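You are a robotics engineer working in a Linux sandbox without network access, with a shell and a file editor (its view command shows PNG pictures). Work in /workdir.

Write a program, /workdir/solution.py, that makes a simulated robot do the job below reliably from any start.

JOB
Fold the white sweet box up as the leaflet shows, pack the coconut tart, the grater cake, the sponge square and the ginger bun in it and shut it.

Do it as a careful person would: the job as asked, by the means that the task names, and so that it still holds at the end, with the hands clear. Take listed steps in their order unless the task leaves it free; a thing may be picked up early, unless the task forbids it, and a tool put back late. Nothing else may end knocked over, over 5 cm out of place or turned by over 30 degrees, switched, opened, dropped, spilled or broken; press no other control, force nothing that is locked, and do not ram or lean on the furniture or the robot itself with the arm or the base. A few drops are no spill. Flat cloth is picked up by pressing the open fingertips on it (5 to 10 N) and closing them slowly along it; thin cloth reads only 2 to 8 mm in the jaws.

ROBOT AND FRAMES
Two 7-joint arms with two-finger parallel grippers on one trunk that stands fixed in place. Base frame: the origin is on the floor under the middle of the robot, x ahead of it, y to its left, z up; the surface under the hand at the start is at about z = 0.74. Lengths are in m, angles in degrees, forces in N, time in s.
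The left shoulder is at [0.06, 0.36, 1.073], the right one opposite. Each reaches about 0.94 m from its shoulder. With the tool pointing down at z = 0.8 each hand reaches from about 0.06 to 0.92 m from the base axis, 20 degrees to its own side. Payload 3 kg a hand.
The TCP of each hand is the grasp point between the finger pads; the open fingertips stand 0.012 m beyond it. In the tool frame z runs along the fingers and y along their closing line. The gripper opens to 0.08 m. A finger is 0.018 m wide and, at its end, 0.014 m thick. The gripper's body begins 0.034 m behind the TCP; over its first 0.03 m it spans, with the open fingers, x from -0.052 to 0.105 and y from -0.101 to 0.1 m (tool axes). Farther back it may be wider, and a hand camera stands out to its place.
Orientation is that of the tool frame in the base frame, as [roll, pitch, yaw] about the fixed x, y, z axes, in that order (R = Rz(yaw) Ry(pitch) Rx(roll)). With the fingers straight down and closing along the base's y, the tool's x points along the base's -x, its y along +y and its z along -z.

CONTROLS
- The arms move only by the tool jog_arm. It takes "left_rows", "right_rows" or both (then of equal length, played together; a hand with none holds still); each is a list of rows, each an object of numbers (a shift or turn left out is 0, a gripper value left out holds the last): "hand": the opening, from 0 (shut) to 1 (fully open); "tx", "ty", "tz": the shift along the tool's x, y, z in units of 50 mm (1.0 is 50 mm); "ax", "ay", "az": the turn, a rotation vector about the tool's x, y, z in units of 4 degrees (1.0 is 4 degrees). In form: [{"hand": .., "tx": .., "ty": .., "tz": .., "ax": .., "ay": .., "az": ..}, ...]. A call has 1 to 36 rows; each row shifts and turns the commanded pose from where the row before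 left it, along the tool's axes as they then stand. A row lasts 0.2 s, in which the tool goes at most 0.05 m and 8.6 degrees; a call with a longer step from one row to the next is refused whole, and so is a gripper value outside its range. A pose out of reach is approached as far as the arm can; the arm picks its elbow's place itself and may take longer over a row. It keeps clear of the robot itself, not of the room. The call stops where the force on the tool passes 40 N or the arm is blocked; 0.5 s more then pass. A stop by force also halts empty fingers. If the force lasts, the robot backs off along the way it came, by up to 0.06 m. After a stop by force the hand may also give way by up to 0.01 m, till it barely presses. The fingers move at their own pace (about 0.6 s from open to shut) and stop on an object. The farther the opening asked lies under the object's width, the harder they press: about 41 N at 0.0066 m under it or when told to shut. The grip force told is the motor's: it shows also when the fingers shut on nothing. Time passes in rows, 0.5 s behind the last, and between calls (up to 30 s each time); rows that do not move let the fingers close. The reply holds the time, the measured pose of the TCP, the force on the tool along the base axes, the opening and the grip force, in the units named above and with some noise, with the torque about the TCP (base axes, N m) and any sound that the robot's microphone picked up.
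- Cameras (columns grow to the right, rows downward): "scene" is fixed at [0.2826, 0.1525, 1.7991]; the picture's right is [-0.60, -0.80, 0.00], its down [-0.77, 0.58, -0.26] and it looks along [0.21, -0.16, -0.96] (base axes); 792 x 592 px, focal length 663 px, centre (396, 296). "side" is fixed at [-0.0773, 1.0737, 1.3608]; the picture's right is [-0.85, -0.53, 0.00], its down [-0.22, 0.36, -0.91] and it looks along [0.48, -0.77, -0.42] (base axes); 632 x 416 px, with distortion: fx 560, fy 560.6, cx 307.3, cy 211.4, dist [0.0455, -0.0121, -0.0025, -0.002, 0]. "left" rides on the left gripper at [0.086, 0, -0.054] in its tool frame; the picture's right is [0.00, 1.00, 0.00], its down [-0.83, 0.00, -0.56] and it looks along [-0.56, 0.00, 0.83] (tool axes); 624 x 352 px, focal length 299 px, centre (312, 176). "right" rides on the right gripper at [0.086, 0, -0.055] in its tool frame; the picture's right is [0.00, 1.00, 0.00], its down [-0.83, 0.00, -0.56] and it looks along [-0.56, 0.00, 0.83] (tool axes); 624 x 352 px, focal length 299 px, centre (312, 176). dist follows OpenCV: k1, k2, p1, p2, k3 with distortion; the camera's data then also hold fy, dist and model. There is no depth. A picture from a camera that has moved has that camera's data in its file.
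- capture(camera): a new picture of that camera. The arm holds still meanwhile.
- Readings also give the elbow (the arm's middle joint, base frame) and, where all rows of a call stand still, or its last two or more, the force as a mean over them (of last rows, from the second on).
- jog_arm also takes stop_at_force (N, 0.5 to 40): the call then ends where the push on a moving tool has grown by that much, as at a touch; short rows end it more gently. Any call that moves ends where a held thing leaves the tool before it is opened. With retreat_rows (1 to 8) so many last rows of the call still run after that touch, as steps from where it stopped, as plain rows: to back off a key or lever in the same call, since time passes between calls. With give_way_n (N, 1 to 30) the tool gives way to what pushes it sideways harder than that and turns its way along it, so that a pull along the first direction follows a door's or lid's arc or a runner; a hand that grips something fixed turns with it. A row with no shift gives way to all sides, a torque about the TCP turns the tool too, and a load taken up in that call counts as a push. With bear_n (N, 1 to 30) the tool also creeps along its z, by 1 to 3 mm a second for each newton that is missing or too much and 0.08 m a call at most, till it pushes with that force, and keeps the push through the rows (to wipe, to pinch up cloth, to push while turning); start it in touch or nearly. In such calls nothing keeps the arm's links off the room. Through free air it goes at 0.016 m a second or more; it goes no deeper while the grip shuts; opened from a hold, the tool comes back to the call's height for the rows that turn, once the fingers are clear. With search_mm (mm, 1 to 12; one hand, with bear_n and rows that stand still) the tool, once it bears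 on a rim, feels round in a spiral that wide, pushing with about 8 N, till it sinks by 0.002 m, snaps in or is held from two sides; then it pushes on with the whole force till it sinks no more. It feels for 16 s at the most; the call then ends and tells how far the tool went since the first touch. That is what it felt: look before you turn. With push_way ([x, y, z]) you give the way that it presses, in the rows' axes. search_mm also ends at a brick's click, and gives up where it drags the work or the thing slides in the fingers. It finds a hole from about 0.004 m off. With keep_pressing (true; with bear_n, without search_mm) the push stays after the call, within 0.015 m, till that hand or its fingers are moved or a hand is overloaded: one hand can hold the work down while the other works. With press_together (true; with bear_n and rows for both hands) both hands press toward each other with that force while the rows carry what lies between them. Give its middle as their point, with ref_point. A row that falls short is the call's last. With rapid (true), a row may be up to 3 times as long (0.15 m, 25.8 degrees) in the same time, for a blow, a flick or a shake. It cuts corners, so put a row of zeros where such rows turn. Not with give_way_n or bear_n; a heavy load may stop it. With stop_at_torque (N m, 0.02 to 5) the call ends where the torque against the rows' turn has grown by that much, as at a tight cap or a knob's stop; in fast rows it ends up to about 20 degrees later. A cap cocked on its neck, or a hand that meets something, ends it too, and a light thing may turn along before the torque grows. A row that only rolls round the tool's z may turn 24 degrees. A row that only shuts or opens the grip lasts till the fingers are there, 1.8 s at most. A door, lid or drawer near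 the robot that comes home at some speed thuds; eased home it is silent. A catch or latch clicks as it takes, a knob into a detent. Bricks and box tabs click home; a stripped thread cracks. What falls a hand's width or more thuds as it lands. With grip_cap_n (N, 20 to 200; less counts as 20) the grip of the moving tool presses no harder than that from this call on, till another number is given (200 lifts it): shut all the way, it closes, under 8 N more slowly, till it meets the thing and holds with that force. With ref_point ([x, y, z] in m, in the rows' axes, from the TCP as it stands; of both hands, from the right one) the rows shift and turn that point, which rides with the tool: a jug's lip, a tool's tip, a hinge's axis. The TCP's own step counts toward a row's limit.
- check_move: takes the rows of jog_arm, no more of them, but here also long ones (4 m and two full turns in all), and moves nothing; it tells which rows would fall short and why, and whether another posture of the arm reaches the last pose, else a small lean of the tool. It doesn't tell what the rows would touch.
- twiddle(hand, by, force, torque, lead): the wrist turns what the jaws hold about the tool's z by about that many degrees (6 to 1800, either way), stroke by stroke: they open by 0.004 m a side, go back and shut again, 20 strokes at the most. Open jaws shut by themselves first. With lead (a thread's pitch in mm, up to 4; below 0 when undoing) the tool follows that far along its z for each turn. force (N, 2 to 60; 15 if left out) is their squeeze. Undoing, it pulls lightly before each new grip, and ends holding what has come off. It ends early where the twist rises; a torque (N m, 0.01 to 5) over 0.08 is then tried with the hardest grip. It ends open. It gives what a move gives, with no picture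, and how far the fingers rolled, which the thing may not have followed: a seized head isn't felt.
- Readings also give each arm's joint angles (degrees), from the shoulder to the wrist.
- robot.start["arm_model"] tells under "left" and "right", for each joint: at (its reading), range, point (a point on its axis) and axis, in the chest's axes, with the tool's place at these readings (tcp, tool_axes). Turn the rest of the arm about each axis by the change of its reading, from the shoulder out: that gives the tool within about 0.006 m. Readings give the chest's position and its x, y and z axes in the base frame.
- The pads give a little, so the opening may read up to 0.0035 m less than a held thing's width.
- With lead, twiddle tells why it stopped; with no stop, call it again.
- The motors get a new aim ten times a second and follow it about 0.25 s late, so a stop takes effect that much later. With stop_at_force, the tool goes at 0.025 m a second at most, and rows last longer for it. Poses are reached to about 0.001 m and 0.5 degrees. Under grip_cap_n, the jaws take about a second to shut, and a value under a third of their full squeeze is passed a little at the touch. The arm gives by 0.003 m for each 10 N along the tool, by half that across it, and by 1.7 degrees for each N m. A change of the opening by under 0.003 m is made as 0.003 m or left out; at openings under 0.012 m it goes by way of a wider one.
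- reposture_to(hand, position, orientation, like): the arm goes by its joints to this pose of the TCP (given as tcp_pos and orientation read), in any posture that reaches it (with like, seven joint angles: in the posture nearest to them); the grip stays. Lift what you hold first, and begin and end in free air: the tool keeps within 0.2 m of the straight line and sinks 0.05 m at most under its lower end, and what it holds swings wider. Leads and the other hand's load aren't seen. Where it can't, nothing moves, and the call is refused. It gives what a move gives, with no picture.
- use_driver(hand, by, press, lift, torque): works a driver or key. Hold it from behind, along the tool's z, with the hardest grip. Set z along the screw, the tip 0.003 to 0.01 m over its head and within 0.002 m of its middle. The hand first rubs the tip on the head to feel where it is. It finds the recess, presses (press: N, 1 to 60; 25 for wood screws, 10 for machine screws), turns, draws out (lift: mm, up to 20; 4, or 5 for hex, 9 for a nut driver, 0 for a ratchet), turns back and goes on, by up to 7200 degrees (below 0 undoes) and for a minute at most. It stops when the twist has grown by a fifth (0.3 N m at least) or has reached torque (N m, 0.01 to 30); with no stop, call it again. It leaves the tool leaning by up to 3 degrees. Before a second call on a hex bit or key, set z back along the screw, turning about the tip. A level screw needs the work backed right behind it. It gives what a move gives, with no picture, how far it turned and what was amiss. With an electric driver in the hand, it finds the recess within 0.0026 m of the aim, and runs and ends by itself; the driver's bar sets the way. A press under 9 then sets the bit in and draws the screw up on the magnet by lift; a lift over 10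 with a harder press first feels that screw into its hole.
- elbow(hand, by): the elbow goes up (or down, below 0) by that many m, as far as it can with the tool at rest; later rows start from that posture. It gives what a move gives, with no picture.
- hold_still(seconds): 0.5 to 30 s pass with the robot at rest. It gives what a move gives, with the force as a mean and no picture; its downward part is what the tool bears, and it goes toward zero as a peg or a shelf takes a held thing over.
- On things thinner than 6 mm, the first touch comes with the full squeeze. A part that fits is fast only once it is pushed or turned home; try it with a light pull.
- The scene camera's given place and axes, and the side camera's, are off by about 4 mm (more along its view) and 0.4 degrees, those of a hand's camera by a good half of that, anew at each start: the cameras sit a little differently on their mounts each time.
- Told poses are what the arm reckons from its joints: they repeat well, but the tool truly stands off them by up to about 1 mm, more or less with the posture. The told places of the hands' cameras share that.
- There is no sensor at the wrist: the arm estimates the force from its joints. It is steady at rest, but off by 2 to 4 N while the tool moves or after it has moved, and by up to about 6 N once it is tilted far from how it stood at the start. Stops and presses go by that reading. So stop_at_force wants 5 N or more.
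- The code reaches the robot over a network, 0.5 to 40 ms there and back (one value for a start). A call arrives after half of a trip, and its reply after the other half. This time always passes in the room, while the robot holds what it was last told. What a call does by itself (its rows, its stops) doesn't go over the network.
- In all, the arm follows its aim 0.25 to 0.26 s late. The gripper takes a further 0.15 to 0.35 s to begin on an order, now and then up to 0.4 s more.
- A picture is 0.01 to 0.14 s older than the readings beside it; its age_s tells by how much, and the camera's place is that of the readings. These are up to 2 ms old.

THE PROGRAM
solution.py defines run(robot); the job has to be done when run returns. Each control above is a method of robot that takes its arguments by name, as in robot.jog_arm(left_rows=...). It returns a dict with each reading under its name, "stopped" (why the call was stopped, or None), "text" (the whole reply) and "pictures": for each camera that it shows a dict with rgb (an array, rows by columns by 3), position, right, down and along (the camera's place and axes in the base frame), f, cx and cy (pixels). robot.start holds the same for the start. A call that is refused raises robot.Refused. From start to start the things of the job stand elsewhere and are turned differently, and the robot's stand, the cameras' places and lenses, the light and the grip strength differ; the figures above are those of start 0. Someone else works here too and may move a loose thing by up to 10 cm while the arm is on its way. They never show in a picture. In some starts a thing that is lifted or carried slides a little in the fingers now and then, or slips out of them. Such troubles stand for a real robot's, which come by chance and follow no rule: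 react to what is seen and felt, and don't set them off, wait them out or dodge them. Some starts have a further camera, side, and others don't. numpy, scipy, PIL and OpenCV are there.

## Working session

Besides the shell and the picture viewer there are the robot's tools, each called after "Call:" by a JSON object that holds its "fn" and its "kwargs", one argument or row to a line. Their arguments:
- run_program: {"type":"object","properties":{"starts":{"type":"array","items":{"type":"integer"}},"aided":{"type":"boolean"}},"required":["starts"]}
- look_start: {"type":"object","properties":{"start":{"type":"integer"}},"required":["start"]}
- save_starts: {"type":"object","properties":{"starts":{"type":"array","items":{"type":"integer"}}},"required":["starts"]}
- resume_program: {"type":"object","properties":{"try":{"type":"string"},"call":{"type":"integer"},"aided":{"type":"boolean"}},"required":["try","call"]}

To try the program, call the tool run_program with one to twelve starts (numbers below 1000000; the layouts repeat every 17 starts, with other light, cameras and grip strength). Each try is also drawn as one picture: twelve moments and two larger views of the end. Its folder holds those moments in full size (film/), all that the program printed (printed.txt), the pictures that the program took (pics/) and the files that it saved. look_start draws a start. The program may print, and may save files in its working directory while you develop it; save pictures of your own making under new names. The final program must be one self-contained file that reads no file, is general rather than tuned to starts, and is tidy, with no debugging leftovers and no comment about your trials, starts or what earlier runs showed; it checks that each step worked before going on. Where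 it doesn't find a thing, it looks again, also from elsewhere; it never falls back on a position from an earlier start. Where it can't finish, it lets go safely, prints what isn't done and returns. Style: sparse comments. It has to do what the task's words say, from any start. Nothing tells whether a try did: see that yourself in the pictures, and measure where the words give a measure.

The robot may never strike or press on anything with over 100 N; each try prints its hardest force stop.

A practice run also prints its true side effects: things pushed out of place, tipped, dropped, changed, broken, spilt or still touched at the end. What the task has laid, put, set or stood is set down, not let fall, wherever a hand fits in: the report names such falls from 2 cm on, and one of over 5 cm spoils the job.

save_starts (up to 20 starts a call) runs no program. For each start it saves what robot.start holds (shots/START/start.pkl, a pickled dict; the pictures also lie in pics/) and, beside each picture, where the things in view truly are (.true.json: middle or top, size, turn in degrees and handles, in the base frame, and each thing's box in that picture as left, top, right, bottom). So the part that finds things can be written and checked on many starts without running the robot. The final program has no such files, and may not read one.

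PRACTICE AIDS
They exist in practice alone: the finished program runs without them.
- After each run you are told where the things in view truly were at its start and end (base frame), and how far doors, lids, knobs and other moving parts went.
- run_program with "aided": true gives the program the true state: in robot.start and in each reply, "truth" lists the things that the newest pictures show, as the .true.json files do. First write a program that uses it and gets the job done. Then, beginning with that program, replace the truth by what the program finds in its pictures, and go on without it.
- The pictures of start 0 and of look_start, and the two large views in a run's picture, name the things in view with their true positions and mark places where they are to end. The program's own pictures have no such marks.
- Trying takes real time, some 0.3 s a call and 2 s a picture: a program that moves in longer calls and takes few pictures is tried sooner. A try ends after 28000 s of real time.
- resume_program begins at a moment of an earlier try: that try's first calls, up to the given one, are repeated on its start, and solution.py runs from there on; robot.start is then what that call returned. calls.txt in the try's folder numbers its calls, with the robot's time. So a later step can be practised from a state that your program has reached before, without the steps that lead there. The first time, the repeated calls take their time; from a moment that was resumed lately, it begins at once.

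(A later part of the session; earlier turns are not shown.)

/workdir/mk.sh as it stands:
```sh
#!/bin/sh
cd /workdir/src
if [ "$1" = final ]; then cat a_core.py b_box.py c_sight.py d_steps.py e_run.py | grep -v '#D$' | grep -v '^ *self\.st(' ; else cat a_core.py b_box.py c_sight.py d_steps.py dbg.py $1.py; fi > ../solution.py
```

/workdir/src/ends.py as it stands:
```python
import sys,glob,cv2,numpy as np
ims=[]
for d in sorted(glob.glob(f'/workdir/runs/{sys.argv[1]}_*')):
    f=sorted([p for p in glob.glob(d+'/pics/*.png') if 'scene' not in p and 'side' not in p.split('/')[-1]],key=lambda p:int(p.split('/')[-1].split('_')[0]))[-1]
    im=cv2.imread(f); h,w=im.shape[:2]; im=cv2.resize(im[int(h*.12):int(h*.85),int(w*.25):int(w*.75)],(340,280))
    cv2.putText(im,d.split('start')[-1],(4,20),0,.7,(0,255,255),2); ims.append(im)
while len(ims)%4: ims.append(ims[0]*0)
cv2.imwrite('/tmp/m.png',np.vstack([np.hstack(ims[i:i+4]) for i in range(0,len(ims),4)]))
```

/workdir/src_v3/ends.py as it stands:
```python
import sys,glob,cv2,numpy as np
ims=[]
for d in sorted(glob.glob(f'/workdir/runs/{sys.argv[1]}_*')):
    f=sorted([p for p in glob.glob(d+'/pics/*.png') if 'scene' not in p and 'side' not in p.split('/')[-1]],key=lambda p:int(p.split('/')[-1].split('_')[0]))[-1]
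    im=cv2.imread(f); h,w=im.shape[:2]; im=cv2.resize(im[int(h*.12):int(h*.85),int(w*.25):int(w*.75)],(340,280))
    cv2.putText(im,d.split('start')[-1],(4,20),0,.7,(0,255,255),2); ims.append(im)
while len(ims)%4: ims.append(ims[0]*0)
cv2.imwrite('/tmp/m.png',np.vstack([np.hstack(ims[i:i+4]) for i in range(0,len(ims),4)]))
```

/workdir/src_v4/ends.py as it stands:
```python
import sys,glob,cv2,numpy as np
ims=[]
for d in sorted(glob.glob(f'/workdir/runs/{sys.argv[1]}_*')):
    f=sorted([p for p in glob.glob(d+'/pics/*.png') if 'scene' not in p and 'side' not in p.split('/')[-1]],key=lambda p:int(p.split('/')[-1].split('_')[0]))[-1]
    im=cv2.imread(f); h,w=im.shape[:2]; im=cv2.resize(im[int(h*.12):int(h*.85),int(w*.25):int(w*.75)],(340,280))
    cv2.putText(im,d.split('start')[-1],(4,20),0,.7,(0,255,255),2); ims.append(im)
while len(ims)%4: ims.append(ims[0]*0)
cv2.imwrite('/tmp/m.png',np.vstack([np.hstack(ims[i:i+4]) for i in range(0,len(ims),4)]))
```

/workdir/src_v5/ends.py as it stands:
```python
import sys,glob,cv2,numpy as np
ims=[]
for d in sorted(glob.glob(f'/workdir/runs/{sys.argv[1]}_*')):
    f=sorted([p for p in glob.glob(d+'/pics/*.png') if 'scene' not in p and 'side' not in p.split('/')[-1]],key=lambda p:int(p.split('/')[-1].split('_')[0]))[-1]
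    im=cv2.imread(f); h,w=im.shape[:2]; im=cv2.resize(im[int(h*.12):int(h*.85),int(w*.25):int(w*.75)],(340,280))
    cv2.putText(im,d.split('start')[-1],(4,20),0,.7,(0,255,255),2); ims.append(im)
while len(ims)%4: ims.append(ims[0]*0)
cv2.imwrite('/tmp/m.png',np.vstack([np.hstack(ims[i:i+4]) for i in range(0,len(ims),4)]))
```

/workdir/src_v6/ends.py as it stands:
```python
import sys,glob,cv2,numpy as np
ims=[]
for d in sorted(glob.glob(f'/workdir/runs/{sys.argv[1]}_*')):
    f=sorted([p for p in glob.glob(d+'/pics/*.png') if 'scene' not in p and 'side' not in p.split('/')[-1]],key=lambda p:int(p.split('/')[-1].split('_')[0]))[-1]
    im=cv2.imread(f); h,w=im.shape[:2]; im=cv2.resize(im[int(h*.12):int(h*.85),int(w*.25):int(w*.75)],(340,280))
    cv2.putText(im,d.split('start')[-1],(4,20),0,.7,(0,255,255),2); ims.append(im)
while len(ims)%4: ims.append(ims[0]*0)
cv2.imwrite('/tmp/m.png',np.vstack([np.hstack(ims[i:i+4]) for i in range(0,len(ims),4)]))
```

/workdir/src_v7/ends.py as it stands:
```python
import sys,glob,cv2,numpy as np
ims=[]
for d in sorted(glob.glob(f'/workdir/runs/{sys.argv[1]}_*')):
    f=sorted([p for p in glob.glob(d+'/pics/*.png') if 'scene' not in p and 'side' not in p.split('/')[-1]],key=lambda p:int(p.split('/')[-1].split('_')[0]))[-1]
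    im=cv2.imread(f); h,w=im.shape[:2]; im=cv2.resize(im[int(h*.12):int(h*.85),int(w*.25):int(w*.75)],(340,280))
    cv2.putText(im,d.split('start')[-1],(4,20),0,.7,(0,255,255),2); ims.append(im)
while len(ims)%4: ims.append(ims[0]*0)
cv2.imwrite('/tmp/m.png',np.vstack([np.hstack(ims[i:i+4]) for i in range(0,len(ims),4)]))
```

```bash
cd /workdir; python src/ends.py 173; tail -75 runs/173_start1700/calls.txt | cut -c1-80 | awk '{printf "%s %s %s; ",$1,$2,$4}'; echo; ls runs/173_start1700/pics | tail -30 | tr '\n' ' '; echo; tail -130 runs/173_start11720/calls.txt | awk '{printf "%s %s %s; ",$1,$2,$4}'; ls runs/173_start11720/pics | tail -40 | tr '\n' ' '
```

```text
688 886.6 jog_arm; 689 888.1 jog_arm; 690 889.4 jog_arm; 691 890.3 jog_arm; 692 891.6 jog_arm; 693 892.5 jog_arm; 694 895.6 reposture_to; 695 898.6 reposture_to; 696 898.6 capture; 697 901.4 reposture_to; 698 902.9 jog_arm; 699 902.9 capture; 700 906.2 reposture_to; 701 908.9 reposture_to; 702 911.9 reposture_to; 703 911.9 capture; 704 915.0 reposture_to; 705 918.0 reposture_to; 706 918.0 capture; 707 918.2 capture; 708 918.3 capture; 709 924.0 reposture_to; 710 924.0 capture; 711 926.6 reposture_to; 712 926.6 capture; 713 929.5 reposture_to; 714 929.5 capture; 715 929.6 capture; 716 936.4 jog_arm; 717 937.3 jog_arm; 718 940.5 reposture_to; 719 940.5 capture; 720 943.9 reposture_to; 721 943.9 capture; 722 947.2 reposture_to; 723 949.9 reposture_to; 724 952.1 reposture_to; 725 952.1 capture; 726 955.3 reposture_to; 727 957.6 reposture_to; 728 957.6 capture; 729 957.8 capture; 730 957.9 capture; 731 964.2 reposture_to; 732 964.2 capture; 733 966.8 reposture_to; 734 966.8 capture; 735 969.7 reposture_to; 736 969.7 capture; 737 969.8 capture; 738 976.4 jog_arm; 739 977.3 jog_arm; 740 980.5 reposture_to; 741 980.5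 capture; 742 983.9 reposture_to; 743 983.9 capture; 744 987.2 reposture_to; 745 989.9 reposture_to; 746 992.9 reposture_to; 747 992.9 capture; 748 996.0 reposture_to; 749 998.3 reposture_to; 750 998.3 capture; 751 998.5 capture; 752 998.6 capture; 753 1005.0 reposture_to; 754 1005.0 capture; 755 1007.6 reposture_to; 756 1007.6 capture; 757 1010.5 reposture_to; 758 1010.5 capture; 759 1010.6 capture; 760 1017.4 jog_arm; 761 1018.3 jog_arm; 762 1021.5 reposture_to; 
768_right.json 768_right.png 770_right.json 770_right.png 772_right.json 772_right.png 774_right.json 774_right.png 775_scene.json 775_scene.png 779_scene.json 779_scene.png 781_left.json 781_left.png 785_right.json 785_right.png 788_scene.json 788_scene.png 789_left.json 789_left.png 790_right.json 790_right.png 792_right.json 792_right.png 794_right.json 794_right.png 796_right.json 796_right.png 797_scene.json 797_scene.png 
708 926.0 reposture_to; 709 928.6 reposture_to; 710 932.4 reposture_to; 711 933.7 jog_arm; 712 933.7 capture; 713 934.0 capture; 714 934.1 capture; 715 938.3 reposture_to; 716 939.5 reposture_to; 717 941.5 reposture_to; 718 944.3 reposture_to; 719 946.1 reposture_to; 720 950.2 reposture_to; 721 950.2 capture; 722 950.5 capture; 723 950.6 capture; 724 952.5 jog_arm; 725 953.5 jog_arm; 726 955.4 jog_arm; 727 958.2 jog_arm; 728 960.3 jog_arm; 729 962.1 jog_arm; 730 963.6 jog_arm; 731 965.2 jog_arm; 732 966.1 jog_arm; 733 972.6 hold_still; 734 974.2 jog_arm; 735 975.1 jog_arm; 736 975.2 capture; 737 975.4 capture; 738 975.6 capture; 739 977.6 jog_arm; 740 978.6 jog_arm; 741 980.0 jog_arm; 742 980.9 jog_arm; 743 983.1 reposture_to; 744 985.4 reposture_to; 745 989.0 reposture_to; 746 989.1 capture; 747 992.0 reposture_to; 748 993.3 jog_arm; 749 993.4 capture; 750 995.9 reposture_to; 751 998.6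 reposture_to; 752 1001.8 reposture_to; 753 1003.1 jog_arm; 754 1003.1 capture; 755 1006.2 reposture_to; 756 1006.2 capture; 757 1006.4 capture; 758 1008.2 jog_arm; 759 1009.5 jog_arm; 760 1014.9 jog_arm; 761 1019.4 hold_still; 762 1020.3 jog_arm; 763 1022.9 reposture_to; 764 1024.5 jog_arm; 765 1024.5 capture; 766 1024.6 capture; 767 1026.6 jog_arm; 768 1027.6 jog_arm; 769 1030.4 reposture_to; 770 1033.5 reposture_to; 771 1033.5 capture; 772 1036.4 reposture_to; 773 1036.5 capture; 774 1039.2 reposture_to; 775 1041.2 reposture_to; 776 1044.2 reposture_to; 777 1044.2 capture; 778 1047.3 reposture_to; 779 1047.3 capture; 780 1047.4 capture; 781 1049.3 jog_arm; 782 1050.5 jog_arm; 783 1053.0 jog_arm; 784 1057.5 hold_still; 785 1059.2 jog_arm; 786 1061.6 reposture_to; 787 1063.0 jog_arm; 788 1063.0 capture; 789 1063.1 capture; 790 1065.1 jog_arm; 791 1066.0 jog_arm; 792 1068.3 reposture_to; 793 1070.7 reposture_to; 794 1070.8 capture; 795 1073.6 reposture_to; 796 1073.7 capture; 797 1076.4 reposture_to; 798 1078.5 reposture_to; 799 1081.5 reposture_to; 800 1081.5 capture; 801 1084.5 reposture_to; 802 1084.6 capture; 803 1084.7 capture; 804 1086.3 jog_arm; 805 1087.5 jog_arm; 806 1090.0 jog_arm; 807 1094.6 hold_still; 808 1096.3 jog_arm; 809 1099.4 reposture_to; 810 1101.0 jog_arm; 811 1101.0 capture; 812 1101.1 capture; 813 1103.1 jog_arm; 814 1104.0 jog_arm; 815 1107.8 reposture_to; 816 1107.8 capture; 817 1110.6 reposture_to; 818 1110.6 capture; 819 1113.2 reposture_to; 820 1115.2 reposture_to; 821 1117.3 reposture_to; 822 1117.3 capture; 823 1121.2 reposture_to; 824 1121.2 capture; 825 1121.3 capture; 826 1123.0 jog_arm; 827 1124.2 jog_arm; 828 1126.7 jog_arm; 829 1131.2 hold_still; 830 1132.2 jog_arm; 831 1134.5 reposture_to; 832 1135.9 jog_arm; 833 1135.9 capture; 834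 1136.0 capture; 835 1138.1 jog_arm; 836 1139.0 jog_arm; 837 1142.0 reposture_to; 812_left.json 812_left.png 816_right.json 816_right.png 818_right.json 818_right.png 819_scene.json 819_scene.png 827_right.json 827_right.png 828_scene.json 828_scene.png 833_scene.json 833_scene.png 835_left.json 835_left.png 839_right.json 839_right.png 841_right.json 841_right.png 842_scene.json 842_scene.png 850_right.json 850_right.png 851_scene.json 851_scene.png 855_scene.json 855_scene.png 857_left.json 857_left.png 861_right.json 861_right.png 863_right.json 863_right.png 864_scene.json 864_scene.png 872_right.json 872_right.png 873_scene.json 873_scene.png 
```

View /tmp/m.png

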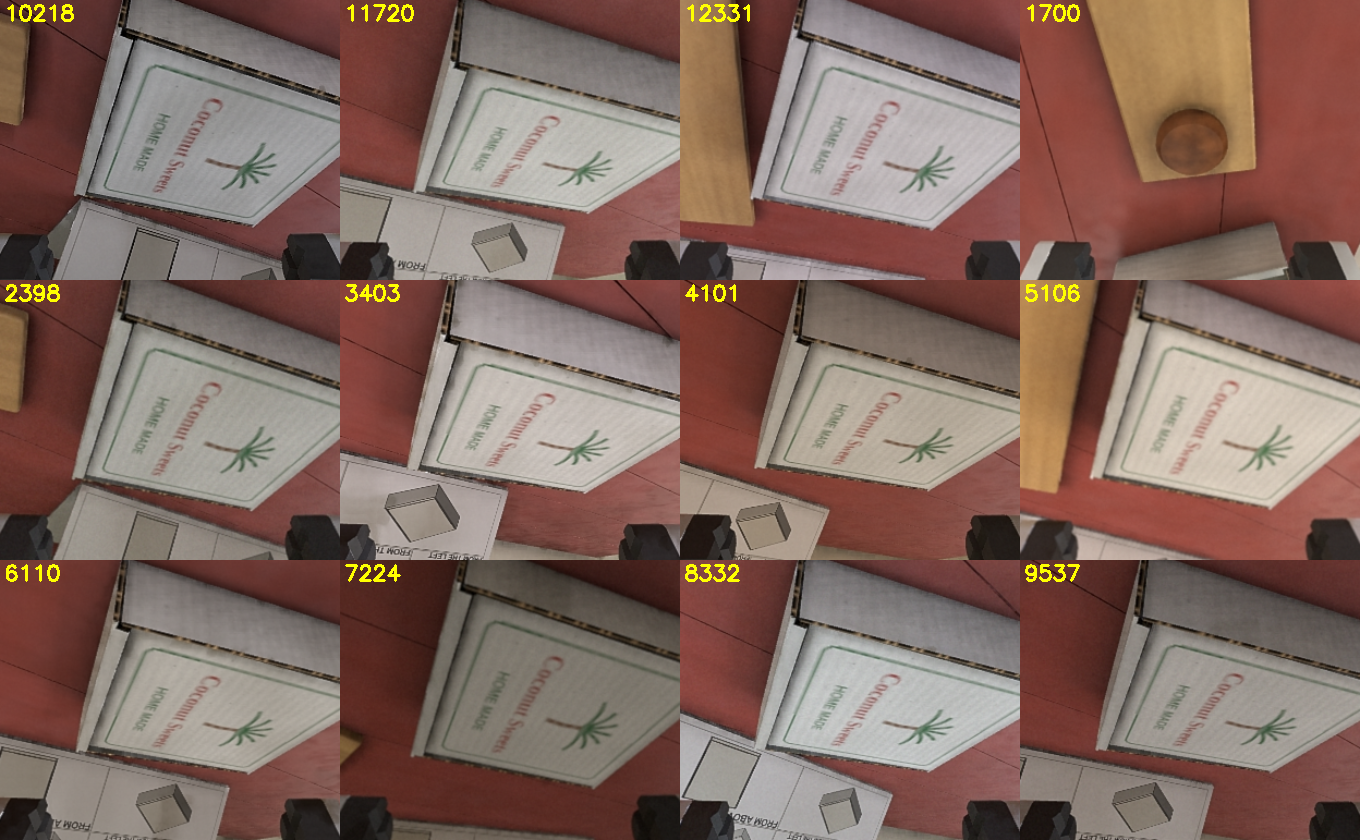

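View /workdir/runs/173_start11720/film.png

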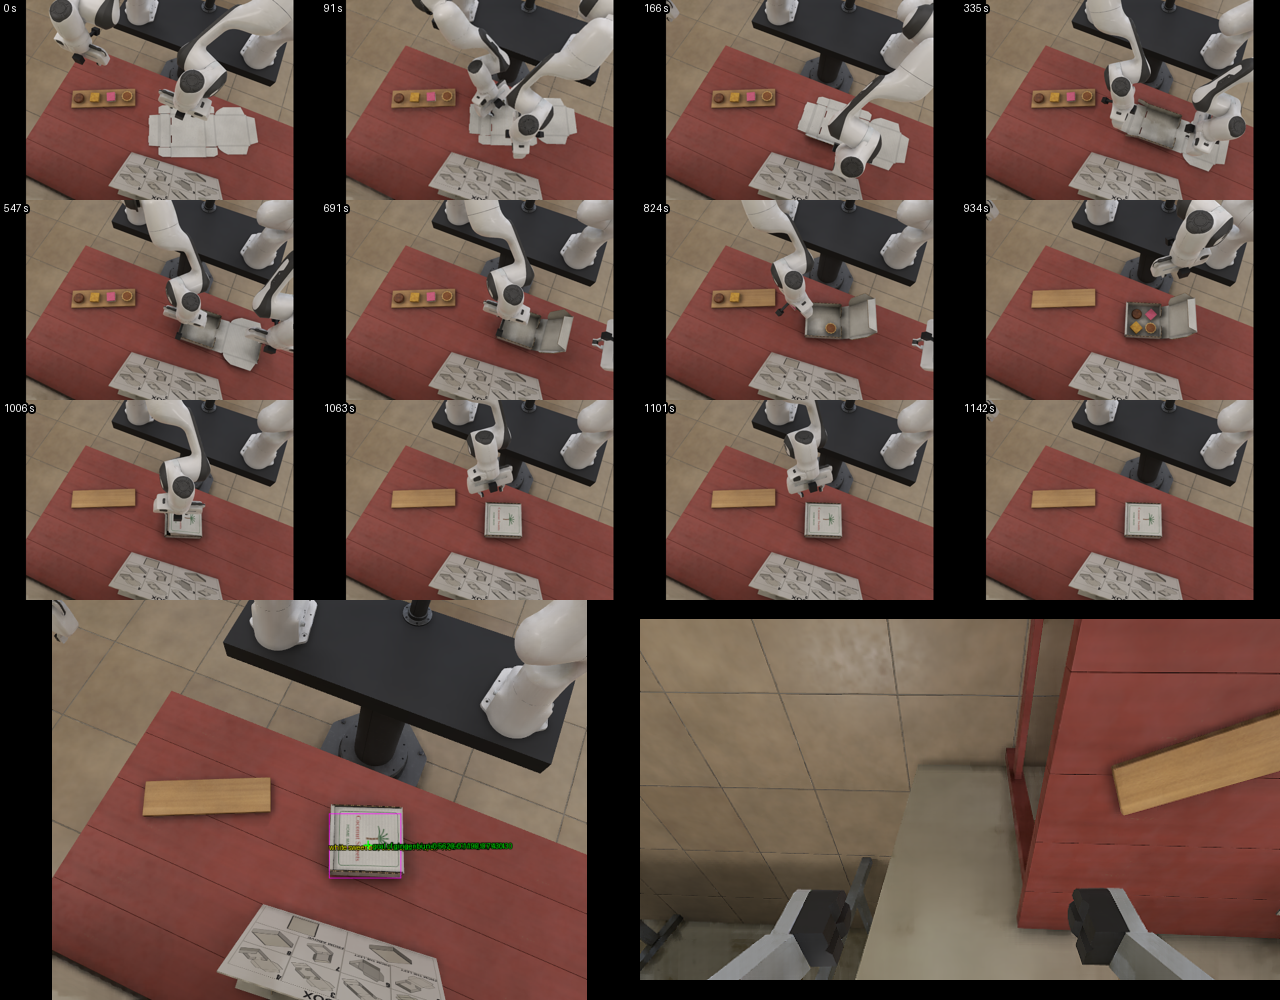

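```bash
cd /workdir && ./mk.sh t_all && echo TRIES=4 >> solution.py && python -c "import solution"
```

```text
(no output)
```

Call:
{"fn": "run_program", "kwargs": {
  "starts": [1700,11720,10218,12331],
  "aided": true
}}

```text
start 1700: the program ran to its end; ended at 1003 s after 756 calls; force stops 0; side effects: none; picture: runs/174_start1700/film.png
truly, at the start (base frame, m): white sweet box middle [0.533, 0.143, 0.741], turned 5.0 degrees; coconut tart middle [0.629, -0.336, 0.762], turned 9.0 degrees; white sweet box inside top [0.533, 0.145, 0.743], turned 5.0 degrees; grater cake middle [0.616, -0.255, 0.762], turned 13.0 degrees; sponge square middle [0.604, -0.174, 0.762], turned 4.0 degrees; ginger bun middle [0.591, -0.093, 0.762], turned 9.0 degrees; white sweet box right side middle [0.639, 0.152, 0.741], turned to 0.0 degrees (shut 90.0, open 0.0); white sweet box back wall middle [0.525, 0.254, 0.741], turned to -0.0 degrees (shut 90.0, open 0.0); white sweet box right back ear middle [0.63, 0.262, 0.741], turned to 0.0 degrees (shut 90.0, open 0.0); white sweet box front wall middle [0.542, 0.032, 0.741], turned to -0.0 degrees (shut 90.0, open 0.0); white sweet box left side middle [0.428, 0.135, 0.741], turned to -0.0 degrees (shut 90.0, open 0.0); white sweet box right front ear middle [0.648, 0.04, 0.741], turned to -0.0 degrees (shut 90.0, open 0.0); white sweet box wall top middle [0.544, 0.005, 0.741], turned to -0.0 degrees (shut 90.0, open 0.0); white sweet box left back ear middle [0.419, 0.245, 0.741], turned to 0.0 degrees (shut 90.0, open 0.0); white sweet box inner wall middle [0.547, -0.023, 0.741], turned to 0.0 degrees (shut 90.0, open 0.0); white sweet box left front ear middle [0.437, 0.023, 0.741], turned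 to -0.0 degrees (shut 90.0, open 0.0)
truly, at the end (base frame, m): white sweet box middle [0.559, 0.117, 0.741], turned 21.0 degrees; coconut tart middle [0.577, 0.163, 0.753], turned 30.0 degrees; white sweet box inside top [0.559, 0.118, 0.743], turned 21.0 degrees; grater cake middle [0.511, 0.138, 0.753], turned 156.0 degrees; sponge square middle [0.603, 0.097, 0.753], turned 156.0 degrees; ginger bun middle [0.539, 0.073, 0.753], turned 75.0 degrees
truly, parts that move: white sweet box right side turns from 90 (shut) to 0 (open) degrees: 0 at the start, 0 to 148.6 on the way, 89 at the end; white sweet box back wall turns from 90 (shut) to 0 (open) degrees: -0 at the start, -0.8 to 90.5 on the way, 90.5 at the end; white sweet box right back ear turns from 90 (shut) to 0 (open) degrees: 0 at the start, -28.8 to 155.3 on the way, 90 at the end; white sweet box front wall turns from 90 (shut) to 0 (open) degrees: -0 at the start, -0.1 to 90.4 on the way, 89.4 at the end; white sweet box left side turns from 90 (shut) to 0 (open) degrees: -0 at the start, -0.1 to 150.5 on the way, 89.4 at the end; white sweet box right front ear turns from 90 (shut) to 0 (open) degrees: -0 at the start, -28.3 to 113.7 on the way, 89.6 at the end; white sweet box wall top turns from 90 (shut) to 0 (open) degrees: -0 at the start, -0.1 to 99.8 on the way, 84.7 at the end; white sweet box left back ear turns from 90 (shut) to 0 (open) degrees: 0 at the start, -36.5 to 154.9 on the way, 90 at the end
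Done.

start 11720: the program ran to its end; ended at 1081 s after 796 calls; force stops 0; side effects: none; picture: runs/174_start11720/film.png
truly, at the start (base frame, m): white sweet box middle [0.593, 0.156, 0.741], turned 24.0 degrees; coconut tart middle [0.559, -0.189, 0.762], turned -154.0 degrees; white sweet box inside top [0.592, 0.157, 0.743], turned 24.0 degrees; grater cake middle [0.594, -0.263, 0.762], turned -150.0 degrees; sponge square middle [0.63, -0.337, 0.762], turned -159.0 degrees; ginger bun middle [0.665, -0.411, 0.762], turned -154.0 degrees; white sweet box front wall middle [0.637, 0.054, 0.741], turned to -0.0 degrees (shut 90.0, open 0.0); white sweet box left side middle [0.496, 0.113, 0.741], turned to 0.0 degrees (shut 90.0, open 0.0); white sweet box wall top middle [0.648, 0.028, 0.741], turned to -0.0 degrees (shut 90.0, open 0.0); white sweet box left front ear middle [0.541, 0.01, 0.741], turned to -0.0 degrees (shut 90.0, open 0.0); white sweet box inner wall middle [0.659, 0.003, 0.741], turned to 0.0 degrees (shut 90.0, open 0.0); white sweet box right side middle [0.69, 0.198, 0.741], turned to 0.0 degrees (shut 90.0, open 0.0); white sweet box right front ear middle [0.735, 0.095, 0.741], turned to -0.0 degrees (shut 90.0, open 0.0); white sweet box back wall middle [0.548, 0.258, 0.741], turned to -0.0 degrees (shut 90.0, open 0.0); cooling board middle [0.612, -0.3, 0.746], turned -154.0 degrees; white sweet box left back ear middle [0.451, 0.215, 0.741], turned to 0.0 degrees (shut 90.0, open 0.0)
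truly, at the end (base frame, m): white sweet box middle [0.565, 0.117, 0.741], turned 20.0 degrees; coconut tart middle [0.585, 0.163, 0.753], turned -68.0 degrees; white sweet box inside top [0.564, 0.118, 0.743], turned 20.0 degrees; grater cake middle [0.519, 0.139, 0.753], turned -25.0 degrees; sponge square middle [0.608, 0.097, 0.753], turned -25.0 degrees; ginger bun middle [0.545, 0.073, 0.753], turned -89.0 degrees
truly, parts that move: white sweet box front wall turns from 90 (shut) to 0 (open) degrees: -0 at the start, -0.1 to 90.5 on the way, 89.4 at the end; white sweet box left side turns from 90 (shut) to 0 (open) degrees: 0 at the start, -0.1 to 148.9 on the way, 89.3 at the end; white sweet box wall top turns from 90 (shut) to 0 (open) degrees: -0 at the start, -0.1 to 101.5 on the way, 87.3 at the end; white sweet box left front ear turns from 90 (shut) to 0 (open) degrees: -0 at the start, -29.6 to 113.8 on the way, 89.6 at the end; white sweet box inner wall turns from 90 (shut) to 0 (open) degrees: 0 at the start, -3.9 to 101.9 on the way, 91.8 at the end; white sweet box right side turns from 90 (shut) to 0 (open) degrees: 0 at the start, -0.1 to 147.9 on the way, 89.3 at the end; white sweet box right front ear turns from 90 (shut) to 0 (open) degrees: -0 at the start, -27.3 to 114 on the way, 89.6 at the end; white sweet box back wall turns from 90 (shut) to 0 (open) degrees: -0 at the start, -1.2 to 90.5 on the way, 90.5 at the end
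While shutting the lid: the lid rests at 82 degrees
Done.

start 10218: the program ran to its end; ended at 1273 s after 870 calls; force stops 0; side effects: none; picture: runs/174_start10218/film.png
truly, at the start (base frame, m): white sweet box middle [0.382, 0.224, 0.741], turned -16.0 degrees; coconut tart middle [0.568, -0.017, 0.762], turned -162.0 degrees; white sweet box inside top [0.383, 0.226, 0.743], turned -16.0 degrees; grater cake middle [0.593, -0.095, 0.762], turned -158.0 degrees; sponge square middle [0.619, -0.173, 0.762], turned -167.0 degrees; ginger bun middle [0.644, -0.251, 0.762], turned -162.0 degrees; white sweet box right side middle [0.485, 0.195, 0.741], turned to 0.0 degrees (shut 90.0, open 0.0); white sweet box right back ear middle [0.514, 0.302, 0.741], turned to 0.0 degrees (shut 90.0, open 0.0); white sweet box right front ear middle [0.454, 0.087, 0.741], turned to -0.0 degrees (shut 90.0, open 0.0); white sweet box back wall middle [0.412, 0.331, 0.741], turned to -0.0 degrees (shut 90.0, open 0.0); white sweet box front wall middle [0.352, 0.117, 0.741], turned to -0.0 degrees (shut 90.0, open 0.0); white sweet box wall top middle [0.345, 0.09, 0.741], turned to -0.0 degrees (shut 90.0, open 0.0); white sweet box left side middle [0.28, 0.253, 0.741], turned to 0.0 degrees (shut 90.0, open 0.0); white sweet box inner wall middle [0.337, 0.064, 0.741], turned to 0.0 degrees (shut 90.0, open 0.0); white sweet box right lid wing middle [0.534, 0.41, 0.741], turned to 0.0 degrees (shut 90.0, open 0.0); cooling board middle [0.606, -0.134, 0.746], turned -162.0 degrees
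truly, at the end (base frame, m): white sweet box middle [0.497, 0.151, 0.741], turned 20.0 degrees; coconut tart middle [0.517, 0.198, 0.753], turned -97.0 degrees; white sweet box inside top [0.497, 0.153, 0.743], turned 20.0 degrees; grater cake middle [0.451, 0.174, 0.753], turned -25.0 degrees; sponge square middle [0.542, 0.131, 0.753], turned -25.0 degrees; ginger bun middle [0.477, 0.108, 0.753], turned -97.0 degrees
truly, parts that move: white sweet box right side turns from 90 (shut) to 0 (open) degrees: 0 at the start, 0 to 150.3 on the way, 89.3 at the end; white sweet box right back ear turns from 90 (shut) to 0 (open) degrees: 0 at the start, -35.4 to 154.6 on the way, 90 at the end; white sweet box right front ear turns from 90 (shut) to 0 (open) degrees: -0 at the start, -35 to 111.9 on the way, 89.6 at the end; white sweet box back wall turns from 90 (shut) to 0 (open) degrees: -0 at the start, -1.4 to 90.5 on the way, 90.5 at the end; white sweet box front wall turns from 90 (shut) to 0 (open) degrees: -0 at the start, -0.4 to 90.5 on the way, 89.5 at the end; white sweet box wall top turns from 90 (shut) to 0 (open) degrees: -0 at the start, -0.1 to 98.8 on the way, 81.2 at the end; white sweet box left side turns from 90 (shut) to 0 (open) degrees: 0 at the start, -0.1 to 148.8 on the way, 89.3 at the end; white sweet box inner wall turns from 90 (shut) to 0 (open) degrees: 0 at the start, -2 to 109 on the way, 97.9 at the end
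While folding the back wall, the flap and the wings: no posture reaches the work
While folding the back wall, the flap and the wings: no two postures reach the work together
While folding the back wall, the flap and the wings: no posture reaches the work
Done.

start 12331: the program ran to its end; ended at 1026 s after 726 calls; force stops 0; side effects: none; picture: runs/174_start12331/film.png
truly, at the start (base frame, m): white sweet box middle [0.603, 0.341, 0.741], turned 6.0 degrees; coconut tart middle [0.766, 0.051, 0.762], turned 108.0 degrees; white sweet box inside top [0.603, 0.343, 0.743], turned 6.0 degrees; grater cake middle [0.688, 0.025, 0.762], turned 112.0 degrees; sponge square middle [0.61, 0.0, 0.762], turned 103.0 degrees; ginger bun middle [0.532, -0.026, 0.762], turned 108.0 degrees; cooling board middle [0.649, 0.013, 0.746], turned 108.0 degrees; white sweet box left side middle [0.498, 0.33, 0.741], turned to 0.0 degrees (shut 90.0, open 0.0); white sweet box left front ear middle [0.509, 0.218, 0.741], turned to -0.0 degrees (shut 90.0, open 0.0); white sweet box front wall middle [0.615, 0.231, 0.741], turned to -0.0 degrees (shut 90.0, open 0.0); white sweet box left back ear middle [0.487, 0.441, 0.741], turned to 0.0 degrees (shut 90.0, open 0.0); white sweet box wall top middle [0.618, 0.203, 0.741], turned to -0.0 degrees (shut 90.0, open 0.0); white sweet box back wall middle [0.592, 0.452, 0.741], turned to -0.0 degrees (shut 90.0, open 0.0); white sweet box inner wall middle [0.62, 0.175, 0.741], turned to 0.0 degrees (shut 90.0, open 0.0); white sweet box right side middle [0.709, 0.352, 0.741], turned to 0.0 degrees (shut 90.0, open 0.0); white sweet box right front ear middle [0.72, 0.24, 0.741], turned to -0.0 degrees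 (shut 90.0, open 0.0)
truly, at the end (base frame, m): white sweet box middle [0.561, 0.149, 0.741], turned 20.0 degrees; coconut tart middle [0.581, 0.196, 0.753], turned 173.0 degrees; white sweet box inside top [0.56, 0.151, 0.743], turned 20.0 degrees; grater cake middle [0.515, 0.172, 0.753], turned -113.0 degrees; sponge square middle [0.606, 0.132, 0.753], turned -115.0 degrees; ginger bun middle [0.54, 0.105, 0.753], turned 173.0 degrees
truly, parts that move: white sweet box left side turns from 90 (shut) to 0 (open) degrees: 0 at the start, -0.1 to 150 on the way, 89.3 at the end; white sweet box left front ear turns from 90 (shut) to 0 (open) degrees: -0 at the start, -33.8 to 115.9 on the way, 89.6 at the end; white sweet box front wall turns from 90 (shut) to 0 (open) degrees: -0 at the start, -0.1 to 90.6 on the way, 89.4 at the end; white sweet box left back ear turns from 90 (shut) to 0 (open) degrees: 0 at the start, -34.3 to 155.1 on the way, 90 at the end; white sweet box wall top turns from 90 (shut) to 0 (open) degrees: -0 at the start, -0.1 to 99.6 on the way, 85.8 at the end; white sweet box back wall turns from 90 (shut) to 0 (open) degrees: -0 at the start, -1.1 to 90.5 on the way, 90.5 at the end; white sweet box inner wall turns from 90 (shut) to 0 (open) degrees: 0 at the start, -3.6 to 107.6 on the way, 93.4 at the end; white sweet box right side turns from 90 (shut) to 0 (open) degrees: 0 at the start, 0 to 148.4 on the way, 89.3 at the end
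Done.
```

```bash
cd /workdir && cp dev/final_172.py solution.py; echo == 11720; tail -32 runs/174_start11720/log.txt | cut -c1-230; echo == 10218; grep -n -B9 -A3 TROUBLE runs/174_start10218/log.txt | cut -c1-200; echo == 1700; grep -n "lie \|TROUBLE\|glimpse" runs/174_start1700/log.txt | cut -c1-200
```

```text
== 11720
732 path l[ 93.   8. 146.] e[0.1 0.2 0.6] w0.0/16 r[-93.   7. 146.] e[ 0.2 -0.8  0.8] w0.0/15 FW?=89 LS=89 WT?=87 LF=90 IW?=92 RS=89 RF=90 BW?=77 LB=89 FL=100 RW=90 LW=90 LID=41 RB=89 box[ 0.4 -1.4  2. ] 0 t0
733 path l[ 93. -14. 116.] e[0.5 1.2 0.3] w0.0/16 r[-93. -16. 116.] e[ 0.1 -0.3  0.6] w0.0/16 FW?=89 LS=89 WT=87 LF=90 IW?=92 RS=89 RF=90 BW?=77 LB?=89 FL=100 RW=90 LW=90 LID=53 RB=90 box[ 0.8 -0.5  1. ] 0 t0
734 path l[ 93. -28.  82.] e[0.5 0.6 0.9] w0.0/16 r[-93. -29.  82.] e[-0.2 -0.3  0.7] w0.0/16 FW?=89 LS=89 WT=87 LF=90 IW=92 RS=89 RF=90 BW?=77 LB?=89 FL=100 RW=90 LW=89 LID=67 RB?=90 box[ 0.4 -1.4  1. ] 0 t0
735 path l[ 94. -30.  69.] e[0.7 1.  1.1] w0.0/15 r[-93. -31.  69.] e[-0.   0.4  1. ] w0.0/15 FW?=89 LS=89 WT=87 LF=90 IW=92 RS=89 RF=90 BW?=77 LB?=89 FL=100 RW=89 LW=89 LID=73 RB?=90 box[ 0.4 -1.4  1. ] 0 t0
736 set l[ 94. -30.  68.] e[1.  0.9 0.6] w0.0/16 r[-93. -31.  69.] e[ 0.1 -0.1  0.7] w0.0/15 FW?=89 LS=89 WT=87 LF=90 IW=92 RS=89 RF=90 BW?=77 LB?=89 FL=100 RW=89 LW=89 LID=73 RB?=90 box[ 0.4 -1.4  1. ] 0 t0
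741 look slr d2 sh0.98 [565. 117.  20.] err[-0.4  0.2  0.1] RW=88(87)~15.0 LW=88(87)~15.0 1.2s
746 repost right [ 21.8   1.5 -17.  130.7  -8.8  35.1  -2.8] [  5.9   1.4  -1.1 130.8  -9.1  35.   -2.7]
749 plan l (-40, 0) room 60
752 plan r (50, 0) room 60
754 repost right [-14.6   1.8  17.5 118.9  -0.3  57.1 -32. ] [  4.1   1.8  -1.1 118.8   0.2  57.  -32.2]
757 look slr d1 sh0.99 [565. 117.  20.] err[0.1 0.  0.2] BW=91~0.4 LID=72(72)~0.4 RW=82(87) 0.8s
757 == shut_lid t=1014
757 plan r 0 room 58
760 look rs d0 sh0.98 [565. 117.  20.] err[-0.2  0.2  0.1] RW=78(87) 0.5s
764 pressed r[  1. -49.  62.] e[ 0.7 -0.3  1.9] w0.0/15 FW=89 LS?=89 WT=87 LF=90 IW=92 RS=89 RF=90 BW?=90 LB?=90 FL=100 RW=88 LW=88 LID=91 RB?=90 box[ 0.2 -0.2  1. ] -0 t0
765 plan r (20, -25) room 60
769 look rs d1 sh0.99 [565. 117.  20.] err[0.1 0.4 0.3] LID=82(91)~1.0 FL=92(100) 0.8s
769 TROUBLE the lid rests at 82 degrees
769 halt l[127. 537. 336.] e[-0.4 -0.   0.3] w75.7/0 r[-100.  -66.  151.] e[-0.4 -0.3 -0.1] w75.7/0 FW=89 LS=89 WT=87 LF=90 IW=92 RS?=89 RF=90 BW?=90 LB=90 FL=100 RW?=88 LW=88 LID=91 RB?=90 box[-0.2 -0.4  1. ] -0 t0
772 repost right [ 13.9   0.4 -11.  132.1  -2.4  32.7 -15. ] [  0.4   0.5   2.5 132.1  -2.4  32.5 -15. ]
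774 plan l (-40, 0) room 60
776 plan r (50, 0) room 60
778 repost right [-14.4   1.9  17.3 118.7  -0.5  57.  -31.9] [  4.1   1.8  -1.2 118.7   0.1  56.9 -32.3]
780 look slr d1 sh0.99 [565. 117.  20.] err[-0.1 -0.2  0.1] LID=85(91)~0.4 FL=91(100) 0.6s
780 == shut_lid t=1054
780 plan r 0 room 58
783 look rs d1 sh0.98 [565. 117.  20.] err[-0.4  0.3  0.1] FL=91(100) RW=82(88) 0.5s
787 pressed r[  0. -49.  61.] e[ 0.2 -0.6  0.9] w0.0/16 FW=89 LS=89 WT=87 LF=90 IW=92 RS?=89 RF=90 BW?=90 LB?=90 FL=100 RW=88 LW=88 LID=91 RB?=90 box[ 0.3 -0.5  1. ] -0 t0
788 plan r (20, -25) room 60
792 look rs d0 sh0.98 [565. 117.  20.] err[-0.2  0.3  0.2] LID=88(91)~4.3 FL=92(100) 0.9s
795 repost right [ 19.4   0.6 -16.2 132.1  -1.3  32.3 -15.7] [  3.4   0.5  -0.4 132.1  -1.4  32.5 -15.7]
END t=1081 pics 194
== 10218
156-446 look ls d1 sh0.97 [512. 265.  15.] err[ 0.3 -0.2  0.4] WT=90(82) IW=90(98) FL=100(100)~4.0 0.7s
157-446 == fold_wing 1 t=685
158-446 plan l 0 room 33
159-450 look lr d1 sh0.95 [512. 264.  14.] err[ 0.1 -0.8  0.3] WT=90(82) IW=90(98) 0.3s
160-455 half l[ 95. 236.  39.] e[ 0.6  1.1 -0.3] w29.0/4 RS=89 RB?=88 RF=90 FW=90 WT=82 LS=89 IW=99 RW=9 LB?=87 FL=100 LID=-2.5 LW?=1.0 LF=90 box[-2.9 -2.6 19. ] 2 t11
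161-457 down l[ 91. 236.  40.] e[0.8 1.3 0.3] w2.5/33 r[  1. -85.  40.] e[ 1.1 -1.6  0.1] w9.2/33 RS=89 RB?=88 RF=90 FW=90 WT=82 LS=89 IW=98 RW=68 LB?=87 FL=100 LID=-4 LW?=1.0 LF=90 box[-0.7 -2.1  2. 
162-459 bent l[ 57. 235.  36.] e[0.8 0.6 0.3] w2.2/34 RS=89 RB?=88 RF=90 FW=90 WT=82 LS=89 IW=98 RW=121 LB?=87 FL=100 LID=-2.3 LW?=1.0 LF=90 box[-0.4 -1.1  1. ] -0 t0
163-465 look ls d1 sh0.96 [512. 263.  14.] err[ 1.1 -0.8  0.3] WT=90(82) IW=90(98) RW=73(69)~3.6 0.7s
164-465 == fold_wing -1 t=713
165:468 TROUBLE no posture reaches the work
166-468 halt l[101. 236. 182.] e[-0.3 -0.4 -0.2] w22.2/0 r[  0. -84.  39.] e[ 0.4 -0.2 -0.2] w9.2/33 RS=89 RB=88 RF=90 FW=90 WT=82 LS=89 IW=98 RW=69 LB=88 FL?=100 LID?=-0.8 LW?=1.0 LF=90 box[-0.1 -0.2
167-478 plan l (-40, 0) room 44
168-481 plan r (50, 0) room 60
169-486 look slr d1 sh0.98 [512. 262.  15.] err[ 0.6 -0.6 -0.2] WT=90(82) IW=90(97) LW=1~2.8 0.5s
170-486 == fold_lid_parts t=743
171-486 carry [511.6 262.4  14.8] [511. 265.  14.]
172-486 plan r (0, 0) room 60
173-489 look rs d0 sh0.97 [512. 263.  15.] err[ 0.7 -0.5  0.1] WT=90(82) IW=90(97) 0.4s
174-493 seize r[  0. -83.  39.] e[ 0.5  0.5 -0. ] w9.2/33 RS=89 RB=88 RF=90 BW=0.5 FW=90 WT=82 LS=89 IW=98 RW?=69 LB=88 FL?=100 LID?=-0.7 LW?=1.0 LF=90 box[-0.6  0.6  2. ] 0 t0
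175-499 look rs d1 sh0.97 [510. 264.  14.] err[ 0.4 -0.6  0.3] WT=90(82) IW=90(97) 0.4s
176-499 make_room lid 13.5s
177:499 TROUBLE no two postures reach the work together
178-499 halt l[ 88. 391. 336.] e[ 0.1 -1.   0.2] w76.0/0 r[  1. -83. 111.] e[ 0.6 -0.1 -0.6] w29.3/0 RS=89 RB=88 RF=90 BW=0.4 FW=90 WT=82 LS=89 IW=97 RW?=69 LB=88 FL?=100 LID?=-0.7 LW?=1.0 LF=90 box[-
179-504 plan l (-40, 0) room 44
180-506 plan r (50, 0) room 60
181-511 look slr d0 sh0.99 [510. 264.  14.] err[ 0.4 -0.7  0.1] WT=90(82) IW=90(97) LW=1~2.7 0.5s
182-511 == fold_lid_parts t=793
183-511 make_room lid 0.5s
184-511 plan r (0, 0) room 14
185-514 look rs d0 sh0.97 [510. 265.  14.] err[ 0.2 -0.4  0.3] WT=90(82) IW=90(97) 0.5s
186-518 seize r[ -0. -83.  39.] e[-0.2  0.2 -0.1] w9.2/33 RS=89 RB=88 RF=90 BW=0.4 FW=90 WT=82 LS=89 IW=98 RW?=69 LB=88 FL?=100 LID?=-0.5 LW?=1.0 LF=90 box[-0.1  0.4  2. ] -0 t0
187-518 == fold_wing -1 t=803
188:519 TROUBLE no posture reaches the work
189-519 halt l[ 87. 392. 336.] e[-0.  -0.7  0.3] w76.0/0 r[ -0. -83.  39.] e[-0.2  0.3 -0.1] w9.2/34 RS=89 RB=88 RF=90 BW=0.4 FW=90 WT=82 LS=89 IW=98 RW?=69 LB=88 FL?=100 LID?=-0.5 LW?=1.0 LF=90 box[-
190-525 plan l (-40, 0) room 43
191-527 plan r (50, 0) room 60
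== 1700
```

```bash
cd /workdir && sed -n '/^class Hands/,/    def drag/p' src/d_steps.py; sed -n '/    def fold_lid_parts/,/    def grasps/p' src/d_steps.py
```

```text
class Hands(Eyes):
    """Moves that several steps share."""

    def peek(self, hands, point, yaws, distance=330, leans=(0, 20, -12)):
        """Bring a hand's camera to bear on a point of the work frame, with the fingers out of its way."""
        ways = {(yaw, lean): [gaze(point, yaw, distance, lean)] for yaw in yaws for lean in leans}
        hand = self.start(self.choose(ways, hands))
        if self.width(hand) < 60:
            self.grip(hand, 76)
        return hand

    def arrive(self, plan):
        """Go to the plan's first pose and look again from there; a held box may also be checked by the other cameras."""
        hand = self.start(plan, busy=self.holder is not None)
        try:
            shift = self.look(hand, self.holder or 'scene')
        except Trouble:
            if not self.holder:
                raise
            shift = self.look(self.holder, 'scene')
        if shift > 20:
            raise Trouble('the box has been moved')
        return hand

    def begin(self, ways):
        """Choose a way for a job of the free hand, or of either, and go there; gives the hand and the way's key."""
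        plan = self.choose(ways, [OTHER[self.holder]], True) if self.holder else self.choose(ways)
        return self.arrive(plan), plan.key

    def pair(self, stage):
        return self.choose_pair(*PAIRS[stage], together=stage == 'shut')

    def hold_down(self, stage, width=70, depth=8):
        plan = self.pair(stage)[0]
        hand = self.arrive(plan)
        self.grip(hand, width)
        self.go(hand, moved(plan.poses[-1], dz=6))
        self.holder = hand
        self.go(hand, moved(plan.poses[-1], dz=-depth), step=3)
        self.st('hold', hand)  #D
        if self.lag(hand)[2] < depth / 3:
            raise Trouble('the fingers do not bear on the card')

    def seize(self, hand, pose, thickness=2, opening=32, back=35):
        """Come in along the fingers and shut them on the card."""
        self.go(hand, (pose[0] - back * pose[1][:, 2], pose[1]), width=opening)
        self.wait(0.5)
        self.go(hand, pose, step=15)
        self.grip(hand, 0)
        self.st('seize', hand)  #D
        self.feel(hand, thickness)

    def feel(self, hand, thickness=2, slant=2.5):
        if not thickness - 1.2 < self.width(hand) < thickness + slant:
            raise Trouble('the card is not in the jaws')

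    def let_go(self, hand, height=70):
        """Free the hand from the card and lift it."""
        if 1 < self.width(hand) < 20:
            self.grip(hand, self.width(hand) + 20)
        elif self.pose(hand)[0][2] > 280:
            return
        p, R = self.pose(hand)
        p = p - 22 * R[:, 2]
        for rise, step in ((0, 6), (height - 20, 40)):
            with suppress(OutOfReach):
                self.go(hand, (p + V(0, 0, rise), R), step=step)
        self.holder = None if hand == self.holder else self.holder

    def withdraw(self):
        """Let go of everything and put both arms aside."""
        for hand in sorted(HANDS, key=lambda hand: hand == self.holder):
            self.let_go(hand)
        self.holder = None
        self.park_both()

    def all_round(self):
        """Let go, and take pictures of the box from above and from either end."""
        self.withdraw()
        views = self.views('scene')
        for hand, yaws in zip(HANDS, ((-40, -70), (50, 20))):
            with suppress(Trouble):
                views += self.views(self.peek([hand], (0, 40, 20), yaws, 400))
        return views

    def check(self, name, low, high, *cameras, loose=(), views=None):
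        """Look at a crease that has been worked; it has to rest between two angles."""
        self.look(*cameras, loose=(name, *loose), views=views)
        if not low < self.angles[name] < high:
            raise Trouble(f'the {name} rests at {self.angles[name]:.0f} degrees')

    def drag(self, hand, crease, top, push):
    def fold_lid_parts(self):
        self.make_room(LID_SPOT, 'lid', 'bend')
        plan = self.pair('lid')[0]
        hand, self.grasp = self.arrive(plan), plan.poses[1]
        self.seize(hand, self.grasp, 9, 34)
        self.holder = hand
        try:
            self.once(self.fold_flap)
            for s in SIDES:
                self.once(self.fold_wing, s)
            self.raise_lid(100)
        except Trouble:
            self.let_go(OTHER[hand])
            if self.width(hand) > 5:
                self.go(hand, self.grasp, step=8, turn=4)
            raise
        self.let_go(hand)

    def tip(self, a, b):
        self.go(self.holder, *[tipped(self.grasp, t, t if max(a, b) > 15 else 1) for t in span(a - 0.1, b, 5)], turn=4)

    def fold_flap(self):
        """Stand the back wall up by the flap; lay it down again to bend the flap over."""
        self.worked = ['back', 'lid', 'flap']
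        back, lid, bend = (self.angles[name] for name in self.worked)
        tip = max(0, 30 - back - lid)
        back -= tip / 10
        hand, roll = self.begin(flap_ways(back, lid, bend, tip))
        crease = flap(roll)
        self.tip(0, tip)
        self.seize(hand, flap_pose(roll, back, lid, bend, tip), opening=76, back=50)
        steps, start = span(0, 1, 0.05), V(back, lid, bend)
        self.move({self.holder: [tipped(self.grasp, tip * (1 - t), tip * (1 - t)) for t in steps],
                   hand: [flap_pose(roll, *(start + (UPRIGHT - start) * t), tip * (1 - t)) for t in steps]}, step=20)
        self.wait(1)
        self.st('back up', *HANDS)  #D
        self.feel(hand)
        self.go(hand, *[flap_pose(roll, *(UPRIGHT * (1 - t) + V(0, 0, 70 * t))) for t in steps[:-1]], step=20)
        self.go(hand, crease.pinch(70, 15), step=6)
        self.swing(hand, crease, 70, 122, 15)
        self.st('122', *HANDS)  #D
        self.feel(hand)
        self.shift(hand, dz=-4, step=3)
        self.go(hand, crease.lay(124, -32, 3, 8, 25), width=8, step=3)
        self.go(hand, crease.lay(132, -31, 4, 8, 28), crease.lay(142, -26, 5, 8, 29), step=3)
        self.go(hand, crease.lay(150, -12, 5, 16, 29), *[crease.lay(a, 0, 4, 16, 29) for a in span(150, 170, 6)],
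                width=16, step=4)
        self.wait(4)
        self.st('flat', hand)  #D
        self.go(hand, *[crease.lay(a, 0, 0, 16, 29) for a in span(170, 135, 12)], step=6)
        self.shift(hand, dz=100, step=15)
        for name, a in (('flap', 100), ('back', 4), ('lid', 0)):
            self.expect(name, a, 4)
        self.check('flap', 88, 125, hand, 'scene')

    def fold_wing(self, s):
        """With the tray tipped the wing is off the table; the jaws close on it as the tray comes down."""
        name = SIDES[s] + ' wing'
        self.worked = [name]
        hand, roll = self.begin(wing_ways(s))
        crease = wing(s, roll)
        pinch = crease.pinch(70, 15)
        self.grip(hand, 50)
        self.tip(0, 12)
        self.go(hand, moved(pinch, 16 * s, 0, 70), moved(pinch, 16 * s), step=15)
        self.go(hand, moved(pinch, 8 * s), step=4)
        self.go(hand, moved(pinch, 4 * s), width=28, step=3)
        self.st('half', hand)  #D
        self.move({self.holder: [self.grasp], hand: [pinch]}, step=6, turn=4, widths={hand: 0})
        self.wait(0.5)
        self.st('down', *HANDS)  #D
        self.feel(hand)
        self.expect(name, self.bend(hand, crease, 70, 122, 15))
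        self.check(name, 58, 100, hand, 'scene')

    def raise_lid(self, top):
        """Push the lid up from behind, let its creases take a set and ease it back."""
        self.worked = ['back', 'lid']
        total = self.angles['back'] + self.angles['lid']
        tip = 30 if total < 22 else 0
        start = total - 22 if tip else total - 12
        ways = raise_ways(start, tip, top)
        hand, _ = self.begin(ways)
        self.grip(hand, 0)
        if tip:
            self.tip(0, tip)
        self.go(hand, behind(start, tip), step=20)
        self.go(hand, *[behind(a, tip) for a in span(start, total + 8, 5)], step=15)
        if tip:
            self.move({self.holder: [tipped(self.grasp, t, t) for t in span(tip, 0, 4)],
                       hand: [behind(total + 45 - t * 37 / tip, t) for t in span(tip, 0, 4)]}, step=15)
        self.go(hand, *[behind(a) for a in span(total + 8 + 37 * bool(tip), top, 6)], step=15)
        self.wait(4)
        self.st('raised', *HANDS)  #D
        rest = 0.75 * top - 38
        self.go(hand, *[behind(a) for a in span(top, rest - 10, 6)], step=15)
        self.shift(hand, dv=75, dz=30)
        self.expect('back', 0.75 * rest, 6)
        self.expect('lid', 0.25 * rest, 6)
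        self.check('back', 15, 90, 'scene', hand, self.holder, loose=['lid'])

    def bend_lid(self):
        self.make_room(SHUT_SPOT, 'bend', 'pack', 'shut')
        plan = self.pair('bend')[0]
        hand = self.arrive(plan)
        self.grip(hand, 40)
        self.go(hand, moved(plan.poses[1], dz=6))
        self.holder = hand
        self.go(hand, moved(plan.poses[1], dz=-4), step=3)
        self.st('rim', hand)  #D
        self.raise_lid(135)
        self.let_go(hand)
        self.make_room(SHUT_SPOT, 'shut', 'pack')
        self.make_room(SHUT_SPOT, 'pack', 'shut')

    def grasps(self, name):
```

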